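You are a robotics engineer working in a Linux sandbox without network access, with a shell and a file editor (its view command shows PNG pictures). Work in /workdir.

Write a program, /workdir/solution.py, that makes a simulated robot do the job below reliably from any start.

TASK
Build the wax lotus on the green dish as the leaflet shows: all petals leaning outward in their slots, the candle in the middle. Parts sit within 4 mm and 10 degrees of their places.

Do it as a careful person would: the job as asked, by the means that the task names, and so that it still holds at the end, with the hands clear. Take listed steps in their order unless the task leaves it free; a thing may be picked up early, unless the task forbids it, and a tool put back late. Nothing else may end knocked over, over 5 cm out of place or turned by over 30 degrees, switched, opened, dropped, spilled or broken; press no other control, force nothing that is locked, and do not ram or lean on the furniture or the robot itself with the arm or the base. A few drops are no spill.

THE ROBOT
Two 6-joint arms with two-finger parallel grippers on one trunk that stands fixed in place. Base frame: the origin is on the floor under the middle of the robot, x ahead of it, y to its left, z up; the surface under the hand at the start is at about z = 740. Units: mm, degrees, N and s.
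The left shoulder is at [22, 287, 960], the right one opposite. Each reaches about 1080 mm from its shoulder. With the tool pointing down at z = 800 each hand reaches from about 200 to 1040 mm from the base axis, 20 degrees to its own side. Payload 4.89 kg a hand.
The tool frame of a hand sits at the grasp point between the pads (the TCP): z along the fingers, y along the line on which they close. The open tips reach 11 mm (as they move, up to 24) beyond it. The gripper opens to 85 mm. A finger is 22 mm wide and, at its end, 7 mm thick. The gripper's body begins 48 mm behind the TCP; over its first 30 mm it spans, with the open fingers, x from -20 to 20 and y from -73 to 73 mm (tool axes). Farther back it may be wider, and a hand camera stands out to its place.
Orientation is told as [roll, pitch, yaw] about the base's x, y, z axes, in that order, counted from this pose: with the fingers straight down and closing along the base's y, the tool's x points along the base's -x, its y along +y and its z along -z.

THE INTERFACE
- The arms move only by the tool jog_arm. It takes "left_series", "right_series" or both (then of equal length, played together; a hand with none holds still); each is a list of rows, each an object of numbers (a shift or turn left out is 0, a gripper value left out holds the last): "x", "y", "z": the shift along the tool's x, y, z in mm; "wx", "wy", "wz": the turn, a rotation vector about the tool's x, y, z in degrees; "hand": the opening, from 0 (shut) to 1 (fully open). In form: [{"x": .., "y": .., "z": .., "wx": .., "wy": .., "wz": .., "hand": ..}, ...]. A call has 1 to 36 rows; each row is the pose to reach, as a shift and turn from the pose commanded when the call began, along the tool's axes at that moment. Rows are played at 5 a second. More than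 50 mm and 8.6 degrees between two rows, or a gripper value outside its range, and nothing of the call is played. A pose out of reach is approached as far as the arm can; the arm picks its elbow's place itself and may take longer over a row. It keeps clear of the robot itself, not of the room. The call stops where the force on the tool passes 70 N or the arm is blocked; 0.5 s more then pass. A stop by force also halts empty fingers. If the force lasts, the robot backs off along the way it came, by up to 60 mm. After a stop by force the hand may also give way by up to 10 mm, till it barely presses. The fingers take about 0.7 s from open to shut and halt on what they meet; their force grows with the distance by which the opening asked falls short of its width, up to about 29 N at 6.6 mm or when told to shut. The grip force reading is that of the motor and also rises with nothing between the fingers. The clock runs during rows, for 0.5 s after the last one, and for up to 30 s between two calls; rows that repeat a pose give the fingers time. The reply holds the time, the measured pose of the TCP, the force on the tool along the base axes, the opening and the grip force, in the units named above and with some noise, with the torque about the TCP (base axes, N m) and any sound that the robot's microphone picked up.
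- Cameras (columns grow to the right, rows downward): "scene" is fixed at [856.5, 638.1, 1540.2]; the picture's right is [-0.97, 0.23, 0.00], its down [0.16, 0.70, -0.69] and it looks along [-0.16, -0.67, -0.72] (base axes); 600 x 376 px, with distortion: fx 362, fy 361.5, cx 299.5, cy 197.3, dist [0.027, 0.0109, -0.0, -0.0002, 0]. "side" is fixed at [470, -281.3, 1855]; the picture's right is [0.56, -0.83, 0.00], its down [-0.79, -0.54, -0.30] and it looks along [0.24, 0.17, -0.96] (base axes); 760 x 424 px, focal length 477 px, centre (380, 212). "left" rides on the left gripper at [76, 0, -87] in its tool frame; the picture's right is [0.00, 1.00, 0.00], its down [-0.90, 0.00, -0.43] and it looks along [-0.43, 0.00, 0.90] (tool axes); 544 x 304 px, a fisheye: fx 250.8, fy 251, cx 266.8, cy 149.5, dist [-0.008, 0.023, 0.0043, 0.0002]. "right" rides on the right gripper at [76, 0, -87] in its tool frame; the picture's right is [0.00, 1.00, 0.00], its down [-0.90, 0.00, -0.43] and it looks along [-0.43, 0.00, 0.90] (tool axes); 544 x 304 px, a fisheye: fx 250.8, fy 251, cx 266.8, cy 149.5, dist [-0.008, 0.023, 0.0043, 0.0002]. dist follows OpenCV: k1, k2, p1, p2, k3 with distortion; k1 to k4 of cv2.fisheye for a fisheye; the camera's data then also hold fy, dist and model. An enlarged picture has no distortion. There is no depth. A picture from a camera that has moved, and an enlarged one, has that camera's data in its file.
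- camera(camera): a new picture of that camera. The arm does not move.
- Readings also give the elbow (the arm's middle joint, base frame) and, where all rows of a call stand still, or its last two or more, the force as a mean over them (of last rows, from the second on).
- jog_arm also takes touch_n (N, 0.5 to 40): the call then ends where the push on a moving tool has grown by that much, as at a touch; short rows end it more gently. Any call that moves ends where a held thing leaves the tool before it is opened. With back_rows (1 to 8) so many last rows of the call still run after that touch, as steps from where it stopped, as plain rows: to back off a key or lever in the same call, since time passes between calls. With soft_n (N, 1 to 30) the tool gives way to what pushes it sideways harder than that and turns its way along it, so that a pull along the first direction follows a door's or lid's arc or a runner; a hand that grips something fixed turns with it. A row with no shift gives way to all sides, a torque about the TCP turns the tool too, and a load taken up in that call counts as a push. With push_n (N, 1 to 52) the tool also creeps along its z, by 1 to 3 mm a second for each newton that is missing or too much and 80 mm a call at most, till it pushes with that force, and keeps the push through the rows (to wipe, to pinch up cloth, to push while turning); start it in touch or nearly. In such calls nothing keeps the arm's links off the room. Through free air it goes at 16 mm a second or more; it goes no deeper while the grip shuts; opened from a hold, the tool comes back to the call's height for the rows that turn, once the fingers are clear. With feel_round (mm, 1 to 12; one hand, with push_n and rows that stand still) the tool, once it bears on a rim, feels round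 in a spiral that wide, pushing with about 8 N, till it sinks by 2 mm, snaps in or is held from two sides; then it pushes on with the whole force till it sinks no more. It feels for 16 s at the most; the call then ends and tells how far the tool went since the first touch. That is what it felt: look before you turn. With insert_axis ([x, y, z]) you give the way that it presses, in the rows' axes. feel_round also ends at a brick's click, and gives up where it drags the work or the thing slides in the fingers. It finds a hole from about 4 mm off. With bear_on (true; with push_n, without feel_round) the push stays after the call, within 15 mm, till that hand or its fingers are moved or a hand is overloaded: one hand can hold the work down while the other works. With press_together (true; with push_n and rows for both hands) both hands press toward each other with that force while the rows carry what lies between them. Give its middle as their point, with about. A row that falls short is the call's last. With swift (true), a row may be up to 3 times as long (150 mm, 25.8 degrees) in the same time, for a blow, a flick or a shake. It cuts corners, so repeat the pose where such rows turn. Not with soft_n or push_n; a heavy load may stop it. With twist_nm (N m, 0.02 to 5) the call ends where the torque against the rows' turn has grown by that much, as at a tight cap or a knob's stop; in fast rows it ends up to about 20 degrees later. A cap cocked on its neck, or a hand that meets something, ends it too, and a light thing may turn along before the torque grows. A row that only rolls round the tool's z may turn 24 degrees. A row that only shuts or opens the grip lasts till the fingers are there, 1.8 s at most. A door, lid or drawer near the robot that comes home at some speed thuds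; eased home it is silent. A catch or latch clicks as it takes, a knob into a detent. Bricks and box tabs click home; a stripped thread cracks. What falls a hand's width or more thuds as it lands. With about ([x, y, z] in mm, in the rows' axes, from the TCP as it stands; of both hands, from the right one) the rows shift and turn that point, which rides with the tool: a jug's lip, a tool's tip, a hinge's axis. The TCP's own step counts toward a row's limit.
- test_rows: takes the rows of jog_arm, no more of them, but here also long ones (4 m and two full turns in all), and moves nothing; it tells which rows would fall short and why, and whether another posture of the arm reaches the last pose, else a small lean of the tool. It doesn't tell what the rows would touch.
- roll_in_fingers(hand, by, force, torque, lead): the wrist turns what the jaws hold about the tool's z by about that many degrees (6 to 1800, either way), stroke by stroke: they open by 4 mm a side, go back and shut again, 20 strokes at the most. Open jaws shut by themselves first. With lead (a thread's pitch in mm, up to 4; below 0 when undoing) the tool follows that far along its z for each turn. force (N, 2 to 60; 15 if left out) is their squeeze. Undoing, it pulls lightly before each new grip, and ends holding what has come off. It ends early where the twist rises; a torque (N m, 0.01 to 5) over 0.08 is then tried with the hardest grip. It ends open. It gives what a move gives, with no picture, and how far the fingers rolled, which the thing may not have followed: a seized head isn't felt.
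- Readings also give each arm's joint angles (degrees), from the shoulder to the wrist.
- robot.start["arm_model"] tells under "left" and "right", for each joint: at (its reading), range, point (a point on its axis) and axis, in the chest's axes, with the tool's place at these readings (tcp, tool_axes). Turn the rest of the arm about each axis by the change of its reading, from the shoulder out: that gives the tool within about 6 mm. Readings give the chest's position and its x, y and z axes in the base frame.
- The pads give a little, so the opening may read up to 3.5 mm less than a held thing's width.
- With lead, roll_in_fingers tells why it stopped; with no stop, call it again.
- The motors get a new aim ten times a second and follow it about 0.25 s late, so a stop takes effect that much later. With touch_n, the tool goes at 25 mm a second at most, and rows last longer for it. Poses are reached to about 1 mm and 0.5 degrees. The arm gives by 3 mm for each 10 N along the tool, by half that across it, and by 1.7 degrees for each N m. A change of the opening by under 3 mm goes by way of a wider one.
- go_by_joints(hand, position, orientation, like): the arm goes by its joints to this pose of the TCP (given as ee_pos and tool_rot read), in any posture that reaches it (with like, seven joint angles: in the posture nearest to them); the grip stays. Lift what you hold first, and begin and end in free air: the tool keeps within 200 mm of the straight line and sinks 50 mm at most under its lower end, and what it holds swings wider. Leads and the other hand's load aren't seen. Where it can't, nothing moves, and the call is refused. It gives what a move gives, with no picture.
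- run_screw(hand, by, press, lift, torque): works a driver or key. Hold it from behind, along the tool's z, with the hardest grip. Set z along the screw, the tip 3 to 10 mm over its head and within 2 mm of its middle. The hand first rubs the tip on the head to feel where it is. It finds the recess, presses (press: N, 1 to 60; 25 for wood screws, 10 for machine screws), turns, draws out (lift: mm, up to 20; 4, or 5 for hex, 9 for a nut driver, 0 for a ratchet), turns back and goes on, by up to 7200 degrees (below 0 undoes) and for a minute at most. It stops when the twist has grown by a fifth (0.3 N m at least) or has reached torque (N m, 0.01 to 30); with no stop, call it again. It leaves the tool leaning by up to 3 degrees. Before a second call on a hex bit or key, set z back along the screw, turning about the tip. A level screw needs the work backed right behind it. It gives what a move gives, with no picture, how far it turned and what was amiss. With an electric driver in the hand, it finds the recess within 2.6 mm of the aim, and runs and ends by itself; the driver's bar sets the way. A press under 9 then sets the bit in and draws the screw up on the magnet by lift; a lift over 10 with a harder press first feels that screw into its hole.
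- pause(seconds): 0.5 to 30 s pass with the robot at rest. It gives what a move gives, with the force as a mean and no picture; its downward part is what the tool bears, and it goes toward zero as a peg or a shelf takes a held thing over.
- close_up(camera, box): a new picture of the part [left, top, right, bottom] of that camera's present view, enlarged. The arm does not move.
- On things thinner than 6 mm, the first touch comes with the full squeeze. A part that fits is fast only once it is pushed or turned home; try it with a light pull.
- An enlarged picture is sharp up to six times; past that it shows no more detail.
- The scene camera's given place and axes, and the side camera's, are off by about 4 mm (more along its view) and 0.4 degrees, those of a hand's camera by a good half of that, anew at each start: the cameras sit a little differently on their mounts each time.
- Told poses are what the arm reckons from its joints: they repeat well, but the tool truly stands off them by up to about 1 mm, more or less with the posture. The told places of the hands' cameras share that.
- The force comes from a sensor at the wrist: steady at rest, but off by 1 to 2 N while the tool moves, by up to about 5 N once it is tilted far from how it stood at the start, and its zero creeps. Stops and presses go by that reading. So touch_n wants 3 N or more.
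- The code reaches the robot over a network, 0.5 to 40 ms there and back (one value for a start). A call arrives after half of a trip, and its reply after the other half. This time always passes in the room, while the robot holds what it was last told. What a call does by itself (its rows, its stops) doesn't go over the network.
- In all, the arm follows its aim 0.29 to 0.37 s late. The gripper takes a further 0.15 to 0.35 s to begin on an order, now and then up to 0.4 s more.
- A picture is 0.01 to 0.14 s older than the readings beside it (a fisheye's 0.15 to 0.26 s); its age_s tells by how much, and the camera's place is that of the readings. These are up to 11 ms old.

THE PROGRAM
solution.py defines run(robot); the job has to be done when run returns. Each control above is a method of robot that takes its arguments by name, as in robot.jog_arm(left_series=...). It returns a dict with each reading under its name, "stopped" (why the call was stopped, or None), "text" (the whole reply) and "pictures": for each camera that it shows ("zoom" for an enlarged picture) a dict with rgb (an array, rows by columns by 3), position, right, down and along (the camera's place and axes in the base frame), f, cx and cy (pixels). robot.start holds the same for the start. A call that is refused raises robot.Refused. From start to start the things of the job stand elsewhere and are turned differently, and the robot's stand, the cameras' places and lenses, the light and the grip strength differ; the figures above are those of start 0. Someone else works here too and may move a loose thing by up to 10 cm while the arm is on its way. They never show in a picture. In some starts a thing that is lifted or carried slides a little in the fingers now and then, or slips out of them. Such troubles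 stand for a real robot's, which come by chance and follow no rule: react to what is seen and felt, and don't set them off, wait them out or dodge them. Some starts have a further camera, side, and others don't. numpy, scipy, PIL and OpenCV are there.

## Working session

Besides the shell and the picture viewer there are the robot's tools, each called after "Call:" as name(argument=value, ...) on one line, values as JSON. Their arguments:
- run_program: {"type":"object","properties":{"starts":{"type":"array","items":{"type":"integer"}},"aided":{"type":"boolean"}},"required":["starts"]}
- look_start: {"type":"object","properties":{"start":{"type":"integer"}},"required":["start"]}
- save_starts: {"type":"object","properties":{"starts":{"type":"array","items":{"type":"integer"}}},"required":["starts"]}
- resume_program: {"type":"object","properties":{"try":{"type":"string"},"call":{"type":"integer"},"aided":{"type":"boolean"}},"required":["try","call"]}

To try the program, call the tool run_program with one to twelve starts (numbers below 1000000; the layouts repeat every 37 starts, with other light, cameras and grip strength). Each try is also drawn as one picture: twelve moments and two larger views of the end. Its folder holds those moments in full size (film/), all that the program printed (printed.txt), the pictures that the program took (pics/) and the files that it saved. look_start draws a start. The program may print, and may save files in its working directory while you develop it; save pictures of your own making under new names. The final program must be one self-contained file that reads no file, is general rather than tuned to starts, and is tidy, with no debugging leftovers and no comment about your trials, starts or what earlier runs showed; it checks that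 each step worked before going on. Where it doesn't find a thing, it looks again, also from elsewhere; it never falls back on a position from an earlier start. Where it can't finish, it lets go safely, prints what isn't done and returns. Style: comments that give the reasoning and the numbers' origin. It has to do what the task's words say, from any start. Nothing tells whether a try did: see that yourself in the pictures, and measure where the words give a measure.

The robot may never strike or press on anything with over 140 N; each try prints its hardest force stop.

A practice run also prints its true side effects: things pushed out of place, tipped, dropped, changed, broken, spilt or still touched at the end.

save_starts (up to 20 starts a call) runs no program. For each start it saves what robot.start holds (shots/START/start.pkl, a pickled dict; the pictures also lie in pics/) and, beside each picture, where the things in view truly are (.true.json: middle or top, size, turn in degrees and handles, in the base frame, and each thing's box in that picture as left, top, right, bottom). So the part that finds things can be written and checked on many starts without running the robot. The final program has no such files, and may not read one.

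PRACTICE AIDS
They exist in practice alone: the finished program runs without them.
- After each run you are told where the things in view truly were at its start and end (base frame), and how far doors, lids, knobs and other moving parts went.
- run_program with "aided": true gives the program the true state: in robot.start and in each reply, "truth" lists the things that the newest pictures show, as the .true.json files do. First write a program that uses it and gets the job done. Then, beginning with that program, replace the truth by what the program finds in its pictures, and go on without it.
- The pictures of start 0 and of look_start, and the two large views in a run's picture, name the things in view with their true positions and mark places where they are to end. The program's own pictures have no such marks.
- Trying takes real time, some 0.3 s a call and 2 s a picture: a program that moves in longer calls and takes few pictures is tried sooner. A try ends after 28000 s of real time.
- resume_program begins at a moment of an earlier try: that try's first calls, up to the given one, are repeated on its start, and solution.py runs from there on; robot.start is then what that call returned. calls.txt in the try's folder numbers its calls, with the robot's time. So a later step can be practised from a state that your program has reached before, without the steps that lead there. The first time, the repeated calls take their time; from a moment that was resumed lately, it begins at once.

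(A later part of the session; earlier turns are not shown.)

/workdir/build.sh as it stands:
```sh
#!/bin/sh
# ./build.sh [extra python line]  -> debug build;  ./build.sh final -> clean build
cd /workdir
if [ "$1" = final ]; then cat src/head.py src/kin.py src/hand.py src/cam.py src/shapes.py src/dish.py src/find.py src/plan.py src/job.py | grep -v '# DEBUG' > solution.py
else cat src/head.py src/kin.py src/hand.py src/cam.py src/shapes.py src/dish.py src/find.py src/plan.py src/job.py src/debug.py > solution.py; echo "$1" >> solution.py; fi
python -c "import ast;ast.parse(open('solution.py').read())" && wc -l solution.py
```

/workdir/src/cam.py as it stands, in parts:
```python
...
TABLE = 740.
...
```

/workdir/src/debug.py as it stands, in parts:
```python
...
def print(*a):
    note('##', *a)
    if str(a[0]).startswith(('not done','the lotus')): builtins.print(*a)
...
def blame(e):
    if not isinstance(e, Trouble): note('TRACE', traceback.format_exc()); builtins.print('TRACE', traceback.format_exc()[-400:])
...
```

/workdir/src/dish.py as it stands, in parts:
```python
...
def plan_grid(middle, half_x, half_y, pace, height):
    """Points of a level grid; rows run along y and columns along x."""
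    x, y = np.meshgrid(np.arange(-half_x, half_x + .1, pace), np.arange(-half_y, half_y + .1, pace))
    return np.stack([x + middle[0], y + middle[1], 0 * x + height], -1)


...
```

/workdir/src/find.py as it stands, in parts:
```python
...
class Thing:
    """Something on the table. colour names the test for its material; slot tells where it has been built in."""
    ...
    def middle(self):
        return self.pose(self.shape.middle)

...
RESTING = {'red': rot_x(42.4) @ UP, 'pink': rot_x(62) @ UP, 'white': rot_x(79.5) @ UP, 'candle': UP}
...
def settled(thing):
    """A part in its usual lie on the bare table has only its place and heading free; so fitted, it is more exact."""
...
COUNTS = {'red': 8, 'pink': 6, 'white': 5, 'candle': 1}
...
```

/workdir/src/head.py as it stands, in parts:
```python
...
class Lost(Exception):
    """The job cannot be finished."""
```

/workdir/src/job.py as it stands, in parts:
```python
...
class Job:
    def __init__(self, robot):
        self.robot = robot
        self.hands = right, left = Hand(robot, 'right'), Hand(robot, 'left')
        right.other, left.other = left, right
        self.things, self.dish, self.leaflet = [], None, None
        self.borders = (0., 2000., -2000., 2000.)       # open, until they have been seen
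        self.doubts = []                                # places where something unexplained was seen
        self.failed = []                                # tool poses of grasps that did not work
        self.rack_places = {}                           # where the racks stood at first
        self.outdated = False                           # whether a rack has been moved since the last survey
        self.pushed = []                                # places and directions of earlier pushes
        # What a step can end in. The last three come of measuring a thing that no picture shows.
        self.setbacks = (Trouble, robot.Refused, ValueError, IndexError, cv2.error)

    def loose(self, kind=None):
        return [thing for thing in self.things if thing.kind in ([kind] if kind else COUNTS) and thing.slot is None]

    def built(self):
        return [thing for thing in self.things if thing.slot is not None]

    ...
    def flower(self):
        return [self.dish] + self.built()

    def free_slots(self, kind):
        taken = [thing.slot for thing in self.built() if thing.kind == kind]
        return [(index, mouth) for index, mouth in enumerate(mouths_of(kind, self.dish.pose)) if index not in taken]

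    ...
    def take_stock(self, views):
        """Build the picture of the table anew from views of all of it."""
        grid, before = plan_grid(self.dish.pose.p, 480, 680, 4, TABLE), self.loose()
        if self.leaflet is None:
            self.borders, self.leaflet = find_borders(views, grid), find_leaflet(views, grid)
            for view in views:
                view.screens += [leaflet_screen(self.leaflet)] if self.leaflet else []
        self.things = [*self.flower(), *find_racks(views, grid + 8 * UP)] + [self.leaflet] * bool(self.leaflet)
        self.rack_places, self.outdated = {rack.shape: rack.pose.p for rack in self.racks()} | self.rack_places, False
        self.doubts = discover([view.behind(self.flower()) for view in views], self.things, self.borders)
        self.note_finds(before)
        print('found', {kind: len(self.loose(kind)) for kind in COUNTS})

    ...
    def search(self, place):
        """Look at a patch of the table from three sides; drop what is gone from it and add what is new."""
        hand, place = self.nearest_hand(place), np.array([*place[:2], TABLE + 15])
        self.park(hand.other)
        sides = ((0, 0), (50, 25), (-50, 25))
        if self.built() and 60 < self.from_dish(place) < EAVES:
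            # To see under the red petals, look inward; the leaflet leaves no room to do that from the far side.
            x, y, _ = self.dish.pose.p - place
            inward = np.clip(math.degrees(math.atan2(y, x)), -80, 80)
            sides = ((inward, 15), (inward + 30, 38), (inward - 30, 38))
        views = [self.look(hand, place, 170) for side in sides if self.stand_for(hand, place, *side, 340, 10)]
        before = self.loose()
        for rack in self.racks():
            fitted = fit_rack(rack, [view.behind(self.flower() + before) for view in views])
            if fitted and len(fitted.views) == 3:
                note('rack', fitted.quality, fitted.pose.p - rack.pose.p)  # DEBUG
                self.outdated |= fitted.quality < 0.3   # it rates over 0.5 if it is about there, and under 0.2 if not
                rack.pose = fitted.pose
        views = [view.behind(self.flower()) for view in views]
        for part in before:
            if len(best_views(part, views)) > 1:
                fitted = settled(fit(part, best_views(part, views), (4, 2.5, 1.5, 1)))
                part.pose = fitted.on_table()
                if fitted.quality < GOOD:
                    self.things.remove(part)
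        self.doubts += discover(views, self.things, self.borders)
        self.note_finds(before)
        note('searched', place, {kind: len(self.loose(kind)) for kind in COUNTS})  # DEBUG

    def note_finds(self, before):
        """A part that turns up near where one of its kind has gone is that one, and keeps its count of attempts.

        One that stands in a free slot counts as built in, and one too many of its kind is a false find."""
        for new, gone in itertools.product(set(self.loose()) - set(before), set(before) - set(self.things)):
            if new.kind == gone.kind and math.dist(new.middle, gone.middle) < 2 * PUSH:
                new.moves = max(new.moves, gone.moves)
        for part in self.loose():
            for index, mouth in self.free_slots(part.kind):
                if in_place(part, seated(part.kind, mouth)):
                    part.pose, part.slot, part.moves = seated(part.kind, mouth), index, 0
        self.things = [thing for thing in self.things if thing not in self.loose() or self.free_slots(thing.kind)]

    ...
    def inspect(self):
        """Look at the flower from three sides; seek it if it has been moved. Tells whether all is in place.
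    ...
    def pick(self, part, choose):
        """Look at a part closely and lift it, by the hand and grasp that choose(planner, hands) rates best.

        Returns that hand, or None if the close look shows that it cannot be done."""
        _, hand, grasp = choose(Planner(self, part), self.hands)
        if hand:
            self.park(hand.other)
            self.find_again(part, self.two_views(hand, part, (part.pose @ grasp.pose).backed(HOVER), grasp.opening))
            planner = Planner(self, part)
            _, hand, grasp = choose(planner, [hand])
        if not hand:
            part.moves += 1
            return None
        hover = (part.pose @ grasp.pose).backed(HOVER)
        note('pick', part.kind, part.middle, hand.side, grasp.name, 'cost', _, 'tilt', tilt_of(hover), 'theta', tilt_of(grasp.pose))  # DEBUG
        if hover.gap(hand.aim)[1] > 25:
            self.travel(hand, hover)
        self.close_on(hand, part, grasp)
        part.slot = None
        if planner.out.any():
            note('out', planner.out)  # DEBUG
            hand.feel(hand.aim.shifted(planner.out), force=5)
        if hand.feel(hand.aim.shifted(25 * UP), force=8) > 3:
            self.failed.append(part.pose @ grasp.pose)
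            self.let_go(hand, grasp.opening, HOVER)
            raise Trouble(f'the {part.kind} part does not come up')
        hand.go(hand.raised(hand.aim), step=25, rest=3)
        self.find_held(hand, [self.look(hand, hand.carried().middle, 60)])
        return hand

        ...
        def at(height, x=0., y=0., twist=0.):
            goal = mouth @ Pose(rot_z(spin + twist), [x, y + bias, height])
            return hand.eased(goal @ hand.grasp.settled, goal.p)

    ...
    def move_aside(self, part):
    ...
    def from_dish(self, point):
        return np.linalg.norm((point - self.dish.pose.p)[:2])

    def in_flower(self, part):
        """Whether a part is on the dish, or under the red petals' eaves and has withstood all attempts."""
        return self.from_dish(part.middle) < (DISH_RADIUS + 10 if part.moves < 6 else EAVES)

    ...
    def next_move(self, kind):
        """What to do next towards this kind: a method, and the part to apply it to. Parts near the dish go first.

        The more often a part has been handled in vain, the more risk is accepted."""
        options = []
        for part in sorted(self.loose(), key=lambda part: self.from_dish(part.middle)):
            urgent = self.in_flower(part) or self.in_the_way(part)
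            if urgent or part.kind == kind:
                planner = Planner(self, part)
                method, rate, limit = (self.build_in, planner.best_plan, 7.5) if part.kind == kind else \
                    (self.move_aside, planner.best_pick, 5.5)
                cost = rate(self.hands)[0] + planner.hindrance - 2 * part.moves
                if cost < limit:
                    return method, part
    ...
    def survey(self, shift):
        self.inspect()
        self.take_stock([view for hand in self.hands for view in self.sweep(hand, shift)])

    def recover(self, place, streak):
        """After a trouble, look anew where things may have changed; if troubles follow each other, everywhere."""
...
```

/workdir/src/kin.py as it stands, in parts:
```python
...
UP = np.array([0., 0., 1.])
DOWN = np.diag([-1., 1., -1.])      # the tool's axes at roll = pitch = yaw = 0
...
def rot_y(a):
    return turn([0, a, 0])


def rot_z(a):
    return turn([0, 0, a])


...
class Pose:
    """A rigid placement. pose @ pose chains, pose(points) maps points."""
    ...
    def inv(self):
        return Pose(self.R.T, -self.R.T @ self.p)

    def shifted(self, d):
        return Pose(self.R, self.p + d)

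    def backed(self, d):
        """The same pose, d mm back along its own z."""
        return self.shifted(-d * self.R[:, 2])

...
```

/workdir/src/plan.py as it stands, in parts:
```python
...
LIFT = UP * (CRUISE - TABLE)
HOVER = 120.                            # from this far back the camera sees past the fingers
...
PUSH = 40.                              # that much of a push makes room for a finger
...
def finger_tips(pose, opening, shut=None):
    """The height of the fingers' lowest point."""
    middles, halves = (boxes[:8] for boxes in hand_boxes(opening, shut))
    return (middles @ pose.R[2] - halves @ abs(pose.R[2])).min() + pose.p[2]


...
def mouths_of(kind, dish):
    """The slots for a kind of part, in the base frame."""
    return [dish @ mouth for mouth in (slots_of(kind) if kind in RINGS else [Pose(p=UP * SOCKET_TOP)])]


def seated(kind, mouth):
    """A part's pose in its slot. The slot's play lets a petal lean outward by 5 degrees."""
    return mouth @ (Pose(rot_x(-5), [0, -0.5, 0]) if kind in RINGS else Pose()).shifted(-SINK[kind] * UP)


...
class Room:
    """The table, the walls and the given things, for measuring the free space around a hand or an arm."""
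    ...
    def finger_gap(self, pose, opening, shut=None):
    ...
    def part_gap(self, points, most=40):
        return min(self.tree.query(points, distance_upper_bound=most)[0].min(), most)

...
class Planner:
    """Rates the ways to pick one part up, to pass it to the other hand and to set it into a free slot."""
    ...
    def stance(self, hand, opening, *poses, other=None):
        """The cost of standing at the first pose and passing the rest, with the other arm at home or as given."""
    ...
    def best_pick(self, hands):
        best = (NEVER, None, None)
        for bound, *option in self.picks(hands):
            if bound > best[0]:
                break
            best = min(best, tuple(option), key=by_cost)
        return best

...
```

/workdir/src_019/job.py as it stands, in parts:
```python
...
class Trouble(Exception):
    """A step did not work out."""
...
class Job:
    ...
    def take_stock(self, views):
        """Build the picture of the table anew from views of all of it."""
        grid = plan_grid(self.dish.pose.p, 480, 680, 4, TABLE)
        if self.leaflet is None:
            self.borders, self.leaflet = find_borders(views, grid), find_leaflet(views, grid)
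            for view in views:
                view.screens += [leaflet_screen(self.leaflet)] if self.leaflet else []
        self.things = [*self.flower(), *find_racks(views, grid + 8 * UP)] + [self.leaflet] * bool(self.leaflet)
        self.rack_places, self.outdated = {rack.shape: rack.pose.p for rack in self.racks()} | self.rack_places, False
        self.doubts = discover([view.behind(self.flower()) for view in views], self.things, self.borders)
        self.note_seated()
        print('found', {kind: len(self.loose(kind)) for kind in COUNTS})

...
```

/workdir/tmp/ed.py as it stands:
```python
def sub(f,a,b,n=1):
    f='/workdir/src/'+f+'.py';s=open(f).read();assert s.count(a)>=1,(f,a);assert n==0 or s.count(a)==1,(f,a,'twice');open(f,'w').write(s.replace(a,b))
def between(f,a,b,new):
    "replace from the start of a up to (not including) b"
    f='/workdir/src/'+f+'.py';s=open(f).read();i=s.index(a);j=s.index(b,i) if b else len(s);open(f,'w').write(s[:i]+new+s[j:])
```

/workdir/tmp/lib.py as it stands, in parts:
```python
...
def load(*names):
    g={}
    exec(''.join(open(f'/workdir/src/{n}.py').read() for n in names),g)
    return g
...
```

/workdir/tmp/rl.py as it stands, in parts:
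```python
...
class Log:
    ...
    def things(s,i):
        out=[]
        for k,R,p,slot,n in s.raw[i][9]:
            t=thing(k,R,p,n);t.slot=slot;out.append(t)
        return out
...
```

```bash
cd /workdir; cat > tmp/e20.py <<'EOF'
from ed import *
between('job','    def note_finds(','''        for part in self.loose():
            for index, mouth''','''    def note_finds(self):
        """A part that turns up near where one of its kind has gone is that one, and keeps its count of attempts.

        One that stands in a free slot counts as built in, and one too many of its kind is a false find."""
        for new, gone in itertools.product(set(self.loose()) - self.known, self.known - set(self.things)):
            if new.kind == gone.kind and math.dist(new.middle, gone.middle) < 2 * PUSH:
                new.moves = max(new.moves, gone.moves)
        self.known.update(self.loose())
''')
sub('job','self.note_finds(before)','self.note_finds()',0)
sub('job','grid, before = plan_grid(self.dish.pose.p, 480, 680, 4, TABLE), self.loose()','grid = plan_grid(self.dish.pose.p, 480, 680, 4, TABLE)')
sub('job','''        before = self.loose()
        for rack''','''        for rack''')
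sub('job','self.flower() + before','self.flower() + self.loose()')
sub('job','        for part in before:\n','        for part in self.loose():\n')
sub('job','''        self.doubts = []   ''','''        self.known = set()                              # all parts that have ever been found
        self.doubts = []   ''')
sub('job','''            self.things.remove(part)
            raise Trouble(f'the {part.kind} part is not where it was')''','''            part.moves += 1
            self.things.remove(part)
            raise Trouble(f'the {part.kind} part is not where it was')''')
sub('job','''        The more often a part has been handled in vain, the more risk is accepted."""
        options = []
        for part in sorted(self.loose(), key=lambda part: self.from_dish(part.middle)):''','''        The more often a part has been handled in vain, the more risk is accepted, but others may then go first."""
        options, waits = [], lambda part: part.moves > 2 and not self.in_flower(part)
        for part in sorted(self.loose(), key=lambda part: (waits(part), self.from_dish(part.middle))):''')
EOF
cd tmp && python e20.py; cd ..; ./build.sh final; python tmp/lint.py; sed -n '/    def next_move/,/    def empty_hands/p' src/job.py; cat src/exp_ins.py | head -20
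```

```text
2326 solution.py
once: ['__matmul__', '__call__', 'run']
rim_score {'inside'}
long []
    def next_move(self, kind):
        """What to do next towards this kind: a method, and the part to apply it to. Parts near the dish go first.

        The more often a part has been handled in vain, the more risk is accepted, but others may then go first."""
        options, waits = [], lambda part: part.moves > 2 and not self.in_flower(part)
        for part in sorted(self.loose(), key=lambda part: (waits(part), self.from_dish(part.middle))):
            urgent = self.in_flower(part) or self.in_the_way(part)
            if urgent or part.kind == kind:
                planner = Planner(self, part)
                method, rate, limit = (self.build_in, planner.best_plan, 7.5) if part.kind == kind else \
                    (self.move_aside, planner.best_pick, 5.5)
                cost = rate(self.hands)[0] + planner.hindrance - 2 * part.moves
                if cost < limit:
                    return method, part
                options = [(cost, part)] + options * (not urgent)
                if urgent:
                    break
        # Only hard cases are left. Lay the part down anew, or first take away what lies next to it, or push it.
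        part = min(options, key=by_cost)[1]
        room = Room([part], self.borders)
        for other in sorted(self.loose(), key=lambda other: (other is not part, room.part_gap(other.cloud))):
            if room.part_gap(other.cloud) < 20 and (other is part or other.moves < 3):
                planner = Planner(self, other)
                if planner.best_pick(self.hands)[0] + planner.hindrance - 2 * part.moves < 6.5:
                    return self.move_aside, other
        if self.in_flower(part) and self.built():
            # There is no room to push in the flower, so that is taken apart, in the reverse order of building.
            order = lambda other: (-list(COUNTS).index(other.kind), other.moves, room.part_gap(other.cloud))
            return self.move_aside, min(self.built(), key=order)
        return self.nudge, part

    def empty_hands(self):

def _exp_set_in(self, hand, index, mouth):
    kind = hand.part.kind
    if kind == 'white' and hand.grasp.name != 'tip': raise Trouble('exp: not tip')
    spin = mouths_of(kind, self.dish.pose)[index].inv() @ mouth
    at = lambda height, x=0., y=0., tw=0.: mouth @ Pose(rot_z(tw), [x, y, height]) @ hand.grasp.settled
    depth = lambda: -mouth.inv()(hand.carried().pose.p)[2]
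    here = lambda: mouth.inv()(hand.carried().pose.p)
    F = lambda: mouth.R.T @ (hand.force - f0)
    self.travel(hand, at(60))
    S = SINK[kind]
    offs = [(0,0,0),(1.3,0,0),(0,1.1,0),(-1.3,0,0),(0,-1.1,0),(1,1,0),(0,0,5),(-1,-1,-3),(3,0,0),(0,2.4,0)]
    if kind == 'candle': offs = [(0,0,0),(1.2,0,0),(0,1.2,0),(-1.2,0,0),(0,-1.2,0),(1.2,1.2,0),(-2.5,0,0),(0,2.5,0)]
    for strat in STRATS[kind]:
      for x, y, tw in offs:
        hand.go(at(25), step=10, rest=3)
        mouth = self.aim_at(hand, index, spin); f0 = hand.force; t0 = hand.reply['t']
        hand.go(at(4, x, y, tw), step=8)
        if strat == 'D':
            poses = [at(4 - k * .8, x + .7 * math.cos(k * 1.2), y + .7 * math.sin(k * 1.2), tw) for k in range(1, int((S + 7) / .8))]
```

```bash
cd /workdir; cat > src/exp_eave.py <<'EOF'

_spot, _build = Planner.best_spot, Job.build
def _plant_spot(self, hand, held):
    job = self.job; rng = job.rng
    rest = held.settled.R.T @ RESTING[self.kind]
    lean = math.degrees(math.atan2(rest[0], -rest[2])) if abs(rest[1]) < 0.8 else 0
    lay = rot_y(np.clip(lean, -45, 45) if abs(lean) < 125 else 0)
    ring = Room([Thing('red', seated('red', m)) for m in mouths_of('red', job.dish.pose)], None)
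    for _ in range(3000):
        spot = job.dish.pose.p + rot_z(rng.uniform(0, 360)) @ [rng.uniform(97, 122), 0, 0]
        part = self.part.at(Pose(rot_z(rng.uniform(0, 360)) @ DOWN @ lay) @ held.settled.inv())
        pose = part.pose @ held.settled
        pose = pose.shifted(spot - [*part.middle[:2], min(part.lowest, finger_tips(pose, held.opening, held.width))])
        cloud = part.at(pose @ held.settled.inv()).cloud
        if any(math.dist(spot, p.middle) < 110 for p in job.loose() if p is not self.part): continue
        if self.room.part_gap(cloud) > 3 and ring.part_gap(cloud) > 6 and self.room.finger_gap(pose.shifted(UP), held.opening + (4 if held.name == 'edges' else 25), held.width) > 1.5 and self.stance(hand, held.opening, pose, pose.backed(HOVER), pose.shifted(LIFT)) < 1:
            return pose
    return _spot(self, hand, held)
def _guard(self, f):
    try: f()
    except self.setbacks as t:
        print('trouble:', str(t)[:100]); blame(t)
        try: self.recover(self.place, 1)
        except self.setbacks as t: print('trouble:', str(t)[:100])
def _exp(self):
    first = self.robot.start['truth']; txt = str(first)
    if any(k in txt for k in NORMAL): return _build(self)
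    self.rng = np.random.default_rng(int(abs(self.dish.pose.p[0] * 100)))
    self.place = self.dish.pose.p
    for part in [p for p in self.loose() if self.in_flower(p)]: _guard(self, lambda: self.move_aside(part))
    Planner.best_spot = _plant_spot
    for kind in ('pink', 'white', 'white', 'pink'):
        far = [p for p in self.loose(kind) if self.from_dish(p.middle) > 140]
        part = min(far, key=lambda p: Planner(self, p).best_pick(self.hands)[0]); self.place = part.middle
        _guard(self, lambda: self.move_aside(part))
    Planner.best_spot = _spot
    self.in_the_way = lambda part: False
    for _ in range(20):
        if self.free_slots('red') and self.loose('red'):
            def step():
                m, part = self.next_move('red'); self.place = part.middle; m(part)
            _guard(self, step)
    near = [p for p in self.loose() if self.from_dish(p.middle) < 140]
    print('PLANTED', [(p.kind, p.middle - self.dish.pose.p) for p in near])
    for p in near: self.things.remove(p); p.moves = 0
    for b in (50, -50, 180, 115, -115): _guard(self, lambda: self.search(self.dish.pose.p + rot_z(b) @ [105, 0, 0]))
    print('REFOUND', [(p.kind, p.middle - self.dish.pose.p) for p in self.loose() if self.from_dish(p.middle) < 140])
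    if len([p for p in self.loose() if self.from_dish(p.middle) < 140]) < len(near):
        _guard(self, lambda: self.survey(0))
        print('REFOUND', [(p.kind, p.middle - self.dish.pose.p) for p in self.loose() if self.from_dish(p.middle) < 140])
    self.build_in = self.move_aside
    for _ in range(22):
        near = [p for p in self.loose() if self.from_dish(p.middle) < 160]
        if not near or len(self.built()) < 8: break
        def step():
            part = min(near, key=lambda p: self.from_dish(p.middle) + 20 * p.moves); L = self.loose
            self.loose = lambda k=None: [part]
            try: m, part = self.next_move(part.kind)
            finally: del self.loose
            self.place = part.middle; m(part)
        _guard(self, step)
    print('LEFT', [(p.kind, p.middle - self.dish.pose.p, p.moves) for p in self.loose() if self.from_dish(p.middle) < 160], {k: len(self.loose(k)) for k in COUNTS})
    self.inspect()
    raise Lost('experiment')
Job.build = _exp
EOF
python - <<'EOF'
import json
print(str(json.load(open('/workdir/shots/0/pics/000_scene.true.json')))[:500])
EOF
grep -o "truth.\{0,300\}" -r src/ex*.py | head -3
```

```text
{'time_s': 0.0, 'things': [{'name': 'large red petal', 'centre': [700.0, 175.0, 777.0], 'size': [50.0, 63.0, 55.0], 'yaw': -90.0, 'tilt': 5, 'foot_top_z': [747.0, 808.0], 'box': [307, 256, 334, 274]}, {'name': 'large red petal', 'centre': [501.0, 49.0, 742.0], 'size': [50.0, 63.0, 55.0], 'yaw': -85.0, 'tilt': 42, 'foot_top_z': [701.0, 784.0], 'box': [363, 214, 389, 230]}, {'name': 'large red petal', 'centre': [594.0, 17.0, 742.0], 'size': [50.0, 63.0, 55.0], 'yaw': 68.0, 'tilt': 42, 'foot_top_z'
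src/ex3.py:truth(i):
src/ex3.py:truth']
src/ex3.py:truth', [(q['centre'], q['yaw'], q['tilt']) for q in t if q['name'].split()[1] == i] if isinstance(t, list) else t)
```

```bash
cd /workdir; ./build.sh "NORMAL=['[723.0, 432.0, 742.0]','[522.0, 139.0, 742.0]','[493.0, 87.0, 742.0]','[469.0, 187.0, 742.0]']
$(cat src/exp_eave.py)"; for s in 0 1 3 5 6 9; do grep -c "723.0, 432.0\|522.0, 139.0\|493.0, 87.0\|469.0, 187.0" <(python -c "
import json;print(json.load(open('shots/$s/pics/000_scene.true.json')))"); done
```

```text
2490 solution.py
0
0
0
0
0
0
```

Call:
run_program(starts=[22,25,0,1,3,5,6,9], aided=true)

```text
start 22: the program ran to its end; ended at 1500 s after 725 calls; force stops 0; side effects: none; picture: runs/021_start22/film.png
truly, at the start (base frame, mm): large red petal middle [723.0, 432.0, 742.0], turned 138.0 degrees; large red petal middle [830.0, 27.0, 742.0], turned 110.0 degrees; large red petal middle [522.0, 139.0, 742.0], turned 48.0 degrees; large red petal middle [745.0, 225.0, 777.0], turned -90.0 degrees; large red petal middle [748.0, 310.0, 749.0], turned 143.0 degrees; large red petal middle [640.0, 306.0, 748.0], turned 144.0 degrees; large red petal middle [484.0, -14.0, 742.0], turned 124.0 degrees; large red petal middle [921.0, 248.0, 742.0], turned -122.0 degrees; medium pink petal middle [639.0, -188.0, 748.0], turned -178.0 degrees; medium pink petal middle [420.0, -327.0, 742.0], turned 128.0 degrees; medium pink petal middle [921.0, -320.0, 742.0], turned -176.0 degrees; medium pink petal middle [635.0, 82.0, 742.0], turned 90.0 degrees; medium pink petal middle [476.0, -105.0, 742.0], turned 96.0 degrees; medium pink petal middle [742.0, -353.0, 743.0], turned 161.0 degrees; small white petal middle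 [709.0, 68.0, 743.0], turned 94.0 degrees; small white petal middle [803.0, -462.0, 743.0], turned 67.0 degrees
truly, at the end (base frame, mm): large red petal middle [733.0, 33.0, 779.0], turned -22.0 degrees; large red petal middle [779.0, -12.0, 779.0], turned -67.0 degrees; large red petal middle [622.0, -78.0, 779.0], turned 113.0 degrees; large red petal middle [733.0, -123.0, 779.0], turned -157.0 degrees; large red petal middle [622.0, -13.0, 779.0], turned 68.0 degrees; large red petal middle [668.0, -124.0, 779.0], turned 158.0 degrees; large red petal middle [668.0, 33.0, 779.0], turned 23.0 degrees; large red petal middle [779.0, -77.0, 779.0], turned -112.0 degrees; medium pink petal middle [751.0, -16.0, 795.0], turned -60.0 degrees; medium pink petal middle [751.0, -74.0, 795.0], turned -120.0 degrees; medium pink petal middle [650.0, -75.0, 795.0], turned 120.0 degrees; medium pink petal middle [650.0, -16.0, 795.0], turned 60.0 degrees; medium pink petal middle [701.0, -104.0, 795.0], turned -180.0 degrees; medium pink petal middle [701.0, 13.0, 795.0], turned 0.0 degrees; small white petal middle [711.0, -15.0, 803.0], turned -18.0 degrees; small white petal middle [675.0, -26.0, 803.0], turned 54.0 degrees
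the lotus is built
built 20 real 2272 cpu 192 MB 372

start 25: the program ran to its end; ended at 1289 s after 649 calls; force stops 0; side effects: none; picture: runs/021_start25/film.png
truly, at the start (base frame, mm): large red petal middle [493.0, 87.0, 742.0], turned -9.0 degrees; large red petal middle [684.0, 171.0, 748.0], turned -47.0 degrees; large red petal middle [751.0, 407.0, 742.0], turned -22.0 degrees; large red petal middle [761.0, 265.0, 777.0], turned -93.0 degrees; large red petal middle [845.0, 311.0, 749.0], turned 68.0 degrees; large red petal middle [945.0, 397.0, 742.0], turned 33.0 degrees; large red petal middle [469.0, 187.0, 742.0], turned -38.0 degrees; large red petal middle [607.0, 335.0, 748.0], turned -25.0 degrees; medium pink petal middle [635.0, -98.0, 742.0], turned -6.0 degrees; medium pink petal middle [600.0, -230.0, 749.0], turned 113.0 degrees; medium pink petal middle [504.0, -258.0, 742.0], turned -73.0 degrees; medium pink petal middle [503.0, -61.0, 742.0], turned 87.0 degrees; medium pink petal middle [436.0, -86.0, 742.0], turned -31.0 degrees; medium pink petal middle [757.0, -440.0, 742.0], turned -47.0 degrees; small white petal middle [780.0, -334.0, 752.0], turned -37.0 degrees; small white petal middle [791.0, -299.0, 756.0], turned -135.0 degrees
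truly, at the end (base frame, mm): large red petal middle [668.0, 83.0, 779.0], turned 22.0 degrees; large red petal middle [779.0, 37.0, 779.0], turned -68.0 degrees; large red petal middle [733.0, 83.0, 779.0], turned -23.0 degrees; large red petal middle [622.0, -27.0, 779.0], turned 112.0 degrees; large red petal middle [622.0, 38.0, 779.0], turned 67.0 degrees; large red petal middle [779.0, -28.0, 779.0], turned -113.0 degrees; large red petal middle [733.0, -73.0, 779.0], turned -158.0 degrees; large red petal middle [668.0, -74.0, 779.0], turned 157.0 degrees; medium pink petal middle [650.0, -24.0, 795.0], turned 120.0 degrees; medium pink petal middle [650.0, 34.0, 795.0], turned 60.0 degrees; medium pink petal middle [751.0, -24.0, 795.0], turned -120.0 degrees; medium pink petal middle [751.0, 34.0, 795.0], turned -60.0 degrees; medium pink petal middle [701.0, -54.0, 795.0], turned 180.0 degrees; medium pink petal middle [700.0, 63.0, 795.0], turned 0.0 degrees; small white petal middle [675.0, -14.0, 803.0], turned 126.0 degrees; small white petal middle [711.0, -26.0, 803.0], turned -162.0 degrees
the lotus is built
built 20 real 2002 cpu 202 MB 465

start 0: the program ran to its end; ended at 1208 s after 557 calls; force stops 0; side effects: none; picture: runs/021_start0/film.png
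truly, at the start (base frame, mm): large red petal middle [700.0, 175.0, 777.0], turned -90.0 degrees; large red petal middle [501.0, 49.0, 742.0], turned -85.0 degrees; large red petal middle [594.0, 17.0, 742.0], turned 68.0 degrees; large red petal middle [764.0, 331.0, 742.0], turned 116.0 degrees; large red petal middle [819.0, 77.0, 748.0], turned 28.0 degrees; large red petal middle [1039.0, 269.0, 742.0], turned -84.0 degrees; large red petal middle [910.0, 220.0, 748.0], turned 107.0 degrees; large red petal middle [674.0, 266.0, 748.0], turned -121.0 degrees; medium pink petal middle [1028.0, -411.0, 742.0], turned -136.0 degrees; medium pink petal middle [617.0, -505.0, 742.0], turned 83.0 degrees; medium pink petal middle [831.0, -540.0, 742.0], turned 52.0 degrees; medium pink petal middle [587.0, -114.0, 742.0], turned 144.0 degrees; medium pink petal middle [550.0, -317.0, 742.0], turned 98.0 degrees; medium pink petal middle [705.0, -484.0, 742.0], turned 29.0 degrees; small white petal middle [637.0, -238.0, 743.0], turned 122.0 degrees; small white petal middle [794.0, -295.0, 749.0], turned 69.0 degrees
truly, at the end (base frame, mm): large red petal middle [718.0, -173.0, 779.0], turned 157.0 degrees; large red petal middle [672.0, -127.0, 779.0], turned 112.0 degrees; large red petal middle [672.0, -62.0, 779.0], turned 67.0 degrees; large red petal middle [718.0, -17.0, 779.0], turned 22.0 degrees; large red petal middle [783.0, -17.0, 779.0], turned -23.0 degrees; large red petal middle [829.0, -127.0, 779.0], turned -113.0 degrees; large red petal middle [783.0, -174.0, 779.0], turned -158.0 degrees; large red petal middle [829.0, -62.0, 779.0], turned -67.0 degrees; medium pink petal middle [1028.0, -411.0, 742.0], turned -136.0 degrees; medium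 pink petal middle [617.0, -505.0, 742.0], turned 83.0 degrees; medium pink petal middle [520.0, 117.0, 742.0], turned -180.0 degrees; medium pink petal middle [587.0, -114.0, 742.0], turned 144.0 degrees; medium pink petal middle [523.0, -335.0, 742.0], turned 90.0 degrees; medium pink petal middle [705.0, -484.0, 742.0], turned 29.0 degrees; small white petal middle [637.0, -238.0, 743.0], turned 122.0 degrees; small white petal middle [794.0, -295.0, 749.0], turned 69.0 degrees
not done (experiment); parts missing from the dish: {'red': 0, 'pink': 6, 'white': 5, 'candle': 1}
built 8 real 1619 cpu 178 MB 373

start 1: the program ran to its end; ended at 1637 s after 635 calls; force stops 0; side effects: none; picture: runs/021_start1/film.png
truly, at the start (base frame, mm): large red petal middle [646.0, 272.0, 748.0], turned -14.0 degrees; large red petal middle [761.0, 369.0, 742.0], turned 164.0 degrees; large red petal middle [795.0, 300.0, 777.0], turned -90.0 degrees; large red petal middle [789.0, 97.0, 748.0], turned 28.0 degrees; large red petal middle [568.0, -13.0, 742.0], turned 68.0 degrees; large red petal middle [868.0, 346.0, 754.0], turned 168.0 degrees; large red petal middle [944.0, 249.0, 742.0], turned -82.0 degrees; large red petal middle [681.0, 120.0, 750.0], turned -71.0 degrees; medium pink petal middle [593.0, -401.0, 742.0], turned -168.0 degrees; medium pink petal middle [692.0, -302.0, 755.0], turned 18.0 degrees; medium pink petal middle [790.0, -503.0, 742.0], turned -174.0 degrees; medium pink petal middle [628.0, -186.0, 748.0], turned -126.0 degrees; medium pink petal middle [446.0, -196.0, 742.0], turned 80.0 degrees; medium pink petal middle [916.0, -444.0, 742.0], turned -20.0 degrees; small white petal middle [872.0, -252.0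, 761.0], turned -25.0 degrees; small white petal middle [849.0, -361.0, 753.0], turned -93.0 degrees
truly, at the end (base frame, mm): large red petal middle [672.0, -78.0, 779.0], turned 112.0 degrees; large red petal middle [718.0, -124.0, 779.0], turned 157.0 degrees; large red petal middle [783.0, -124.0, 779.0], turned -158.0 degrees; large red petal middle [829.0, -12.0, 779.0], turned -67.0 degrees; large red petal middle [718.0, 33.0, 779.0], turned 22.0 degrees; large red petal middle [829.0, -77.0, 779.0], turned -113.0 degrees; large red petal middle [783.0, 33.0, 779.0], turned -23.0 degrees; large red petal middle [672.0, -13.0, 779.0], turned 67.0 degrees; medium pink petal middle [550.0, -134.0, 742.0], turned -135.0 degrees; medium pink petal middle [692.0, -302.0, 755.0], turned 18.0 degrees; medium pink petal middle [790.0, -503.0, 742.0], turned -174.0 degrees; medium pink petal middle [491.0, 10.0, 742.0], turned 0.0 degrees; medium pink petal middle [446.0, -196.0, 742.0], turned 80.0 degrees; medium pink petal middle [916.0, -444.0, 742.0], turned -20.0 degrees; small white petal middle [872.0, -260.0, 761.0], turned -25.0 degrees; small white petal middle [461.0, -346.0, 743.0], turned -90.0 degrees
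not done (experiment); parts missing from the dish: {'red': 0, 'pink': 6, 'white': 5, 'candle': 1}
built 8 real 2363 cpu 497 MB 410

start 3: the program ran to its end; ended at 1386 s after 604 calls; force stops 0; side effects: none; picture: runs/021_start3/film.png
truly, at the start (base frame, mm): large red petal middle [700.0, 225.0, 777.0], turned -90.0 degrees; large red petal middle [748.0, 421.0, 742.0], turned -42.0 degrees; large red petal middle [603.0, 120.0, 742.0], turned -5.0 degrees; large red petal middle [535.0, -19.0, 742.0], turned 142.0 degrees; large red petal middle [886.0, 36.0, 742.0], turned 18.0 degrees; large red petal middle [930.0, 390.0, 742.0], turned -172.0 degrees; large red petal middle [890.0, 225.0, 777.0], turned -90.0 degrees; large red petal middle [800.0, 114.0, 748.0], turned -62.0 degrees; medium pink petal middle [767.0, -369.0, 754.0], turned -100.0 degrees; medium pink petal middle [621.0, -310.0, 748.0], turned -48.0 degrees; medium pink petal middle [600.0, -142.0, 742.0], turned 164.0 degrees; medium pink petal middle [465.0, -133.0, 742.0], turned 58.0 degrees; medium pink petal middle [773.0, -165.0, 742.0], turned 6.0 degrees; medium pink petal middle [852.0, -465.0, 742.0], turned 13.0 degrees; small white petal middle [636.0, -89.0, 743.0], turned 179.0 degrees; small white petal middle [911.0, -187.0, 743.0], turned 1.0 degrees
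truly, at the end (base frame, mm): large red petal middle [783.0, 33.0, 779.0], turned -23.0 degrees; large red petal middle [672.0, -12.0, 779.0], turned 67.0 degrees; large red petal middle [520.0, 344.0, 742.0], turned 135.0 degrees; large red petal middle [718.0, -124.0, 779.0], turned 157.0 degrees; large red petal middle [829.0, -12.0, 779.0], turned -68.0 degrees; large red petal middle [829.0, -77.0, 779.0], turned -113.0 degrees; large red petal middle [783.0, -123.0, 779.0], turned -158.0 degrees; large red petal middle [718.0, 33.0, 779.0], turned 22.0 degrees; medium pink petal middle [767.0, -369.0, 754.0], turned -100.0 degrees; medium pink petal middle [621.0, -310.0, 748.0], turned -48.0 degrees; medium pink petal middle [599.0, -142.0, 742.0], turned 166.0 degrees; medium pink petal middle [519.0, 46.0, 742.0], turned -135.0 degrees; medium pink petal middle [522.0, 194.0, 742.0], turned 45.0 degrees; medium pink petal middle [491.0, -286.0, 742.0], turned 45.0 degrees; small white petal middle [520.0, -76.0, 743.0], turned 135.0 degrees; small white petal middle [916.0, -188.0, 743.0], turned -5.0 degrees
not done (experiment); parts missing from the dish: {'red': 1, 'pink': 6, 'white': 5, 'candle': 1}
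built 7 real 1878 cpu 275 MB 380

start 5: the program ran to its end; ended at 1411 s after 630 calls; force stops 0; side effects: none; picture: runs/021_start5/film.png
truly, at the start (base frame, mm): large red petal middle [488.0, 180.0, 742.0], turned 34.0 degrees; large red petal middle [398.0, -37.0, 742.0], turned -171.0 degrees; large red petal middle [622.0, 65.0, 748.0], turned -72.0 degrees; large red petal middle [732.0, 368.0, 742.0], turned -1.0 degrees; large red petal middle [900.0, 286.0, 742.0], turned 52.0 degrees; large red petal middle [519.0, 252.0, 742.0], turned 165.0 degrees; large red petal middle [780.0, 132.0, 748.0], turned 47.0 degrees; large red petal middle [908.0, 181.0, 742.0], turned 47.0 degrees; medium pink petal middle [730.0, -562.0, 742.0], turned 169.0 degrees; medium pink petal middle [557.0, -293.0, 756.0], turned -165.0 degrees; medium pink petal middle [679.0, -433.0, 743.0], turned -21.0 degrees; medium pink petal middle [573.0, -191.0, 742.0], turned -9.0 degrees; medium pink petal middle [447.0, -365.0, 742.0], turned -49.0 degrees; medium pink petal middle [419.0, -203.0, 742.0], turned 96.0 degrees; small white petal middle [817.0, -513.0, 743.0], turned -94.0 degrees; small white petal middle [500.0, -105.0, 743.0], turned 14.0 degrees
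truly, at the end (base frame, mm): large red petal middle [618.0, -173.0, 779.0], turned 157.0 degrees; large red petal middle [572.0, -63.0, 779.0], turned 67.0 degrees; large red petal middle [683.0, -17.0, 779.0], turned -23.0 degrees; large red petal middle [618.0, -17.0, 779.0], turned 22.0 degrees; large red petal middle [683.0, -174.0, 779.0], turned -158.0 degrees; large red petal middle [729.0, -128.0, 779.0], turned -113.0 degrees; large red petal middle [729.0, -63.0, 779.0], turned -68.0 degrees; large red petal middle [572.0, -127.0, 779.0], turned 112.0 degrees; medium pink petal middle [730.0, -562.0, 742.0], turned 169.0 degrees; medium pink petal middle [557.0, -293.0, 756.0], turned -165.0 degrees; medium pink petal middle [679.0, -433.0, 743.0], turned -21.0 degrees; medium pink petal middle [390.0, -37.0, 742.0], turned 0.0 degrees; medium pink petal middle [447.0, -365.0, 742.0], turned -49.0 degrees; medium pink petal middle [422.0, -185.0, 742.0], turned 90.0 degrees; small white petal middle [817.0, -513.0, 743.0], turned -94.0 degrees; small white petal middle [391.0, 236.0, 743.0], turned -45.0 degrees
not done (experiment); parts missing from the dish: {'red': 0, 'pink': 6, 'white': 5, 'candle': 1}
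built 8 real 1931 cpu 265 MB 375

start 6: the program ran to its end; ended at 1059 s after 458 calls; force stops 0; side effects: none; picture: runs/021_start6/film.png
truly, at the start (base frame, mm): large red petal middle [700.0, 275.0, 777.0], turned -90.0 degrees; large red petal middle [545.0, 282.0, 742.0], turned -30.0 degrees; large red petal middle [653.0, 180.0, 744.0], turned -151.0 degrees; large red petal middle [771.0, 135.0, 742.0], turned 94.0 degrees; large red petal middle [876.0, 104.0, 743.0], turned 163.0 degrees; large red petal middle [803.0, 412.0, 742.0], turned 93.0 degrees; large red petal middle [707.0, 432.0, 742.0], turned -115.0 degrees; large red petal middle [995.0, 370.0, 742.0], turned -151.0 degrees; medium pink petal middle [807.0, -335.0, 748.0], turned -121.0 degrees; medium pink petal middle [491.0, -224.0, 742.0], turned 149.0 degrees; medium pink petal middle [555.0, -306.0, 742.0], turned 177.0 degrees; medium pink petal middle [868.0, -410.0, 742.0], turned 77.0 degrees; medium pink petal middle [577.0, -431.0, 742.0], turned 176.0 degrees; medium pink petal middle [629.0, -100.0, 742.0], turned -67.0 degrees; small white petal middle [858.0, -187.0, 763.0], turned 171.0 degrees; small white petal middle [909.0, 71.0, 743.0], turned -25.0 degrees
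truly, at the end (base frame, mm): large red petal middle [672.0, -28.0, 779.0], turned 112.0 degrees; large red petal middle [783.0, -74.0, 779.0], turned -158.0 degrees; large red petal middle [718.0, 83.0, 779.0], turned 22.0 degrees; large red petal middle [829.0, 37.0, 779.0], turned -68.0 degrees; large red petal middle [672.0, 38.0, 779.0], turned 67.0 degrees; large red petal middle [829.0, -28.0, 779.0], turned -113.0 degrees; large red petal middle [718.0, -73.0, 779.0], turned 157.0 degrees; large red petal middle [783.0, 83.0, 779.0], turned -23.0 degrees; medium pink petal middle [807.0, -335.0, 748.0], turned -121.0 degrees; medium pink petal middle [491.0, -224.0, 742.0], turned 149.0 degrees; medium pink petal middle [519.0, 126.0, 742.0], turned -135.0 degrees; medium pink petal middle [868.0, -410.0, 742.0], turned 77.0 degrees; medium pink petal middle [577.0, -431.0, 742.0], turned 176.0 degrees; medium pink petal middle [550.0, -114.0, 742.0], turned 180.0 degrees; small white petal middle [491.0, -24.0, 743.0], turned -180.0 degrees; small white petal middle [909.0, 71.0, 743.0], turned -26.0 degrees
not done (experiment); parts missing from the dish: {'red': 0, 'pink': 6, 'white': 5, 'candle': 1}
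built 8 real 1491 cpu 236 MB 373

start 9: the program ran to its end; ended at 1236 s after 557 calls; force stops 0; side effects: none; picture: runs/021_start9/film.png
truly, at the start (base frame, mm): large red petal middle [664.0, 93.0, 742.0], turned -132.0 degrees; large red petal middle [478.0, 231.0, 742.0], turned 51.0 degrees; large red petal middle [476.0, 14.0, 742.0], turned 34.0 degrees; large red petal middle [615.0, 360.0, 742.0], turned 71.0 degrees; large red petal middle [745.0, 150.0, 777.0], turned -90.0 degrees; large red petal middle [775.0, 417.0, 742.0], turned 18.0 degrees; large red petal middle [950.0, 274.0, 742.0], turned -56.0 degrees; large red petal middle [817.0, 113.0, 751.0], turned 52.0 degrees; medium pink petal middle [632.0, -480.0, 742.0], turned 51.0 degrees; medium pink petal middle [809.0, -515.0, 742.0], turned -159.0 degrees; medium pink petal middle [660.0, -366.0, 755.0], turned -179.0 degrees; medium pink petal middle [901.0, -330.0, 742.0], turned -8.0 degrees; medium pink petal middle [799.0, 22.0, 742.0], turned 73.0 degrees; medium pink petal middle [714.0, -251.0, 756.0], turned -153.0 degrees; small white petal middle [566.0, -226.0, 743.0], turned -161.0 degrees; small white petal middle [856.0, -247.0, 745.0], turned 0.0 degrees
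truly, at the end (base frame, mm): large red petal middle [779.0, -13.0, 779.0], turned -68.0 degrees; large red petal middle [733.0, -124.0, 779.0], turned -158.0 degrees; large red petal middle [622.0, -78.0, 779.0], turned 112.0 degrees; large red petal middle [733.0, 33.0, 779.0], turned -23.0 degrees; large red petal middle [668.0, 33.0, 779.0], turned 22.0 degrees; large red petal middle [622.0, -13.0, 779.0], turned 67.0 degrees; large red petal middle [668.0, -124.0, 779.0], turned 157.0 degrees; large red petal middle [779.0, -78.0, 779.0], turned -113.0 degrees; medium pink petal middle [468.0, 164.0, 742.0], turned -90.0 degrees; medium pink petal middle [809.0, -515.0, 742.0], turned -159.0 degrees; medium pink petal middle [660.0, -366.0, 755.0], turned -179.0 degrees; medium pink petal middle [501.0, -287.0, 742.0], turned 0.0 degrees; medium pink petal middle [443.0, 15.0, 742.0], turned 90.0 degrees; medium pink petal middle [714.0, -251.0, 756.0], turned -153.0 degrees; small white petal middle [441.0, -135.0, 743.0], turned -135.0 degrees; small white petal middle [856.0, -247.0, 745.0], turned 0.0 degrees
not done (experiment); parts missing from the dish: {'red': 0, 'pink': 6, 'white': 5, 'candle': 1}
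built 8 real 1681 cpu 212 MB 372
```

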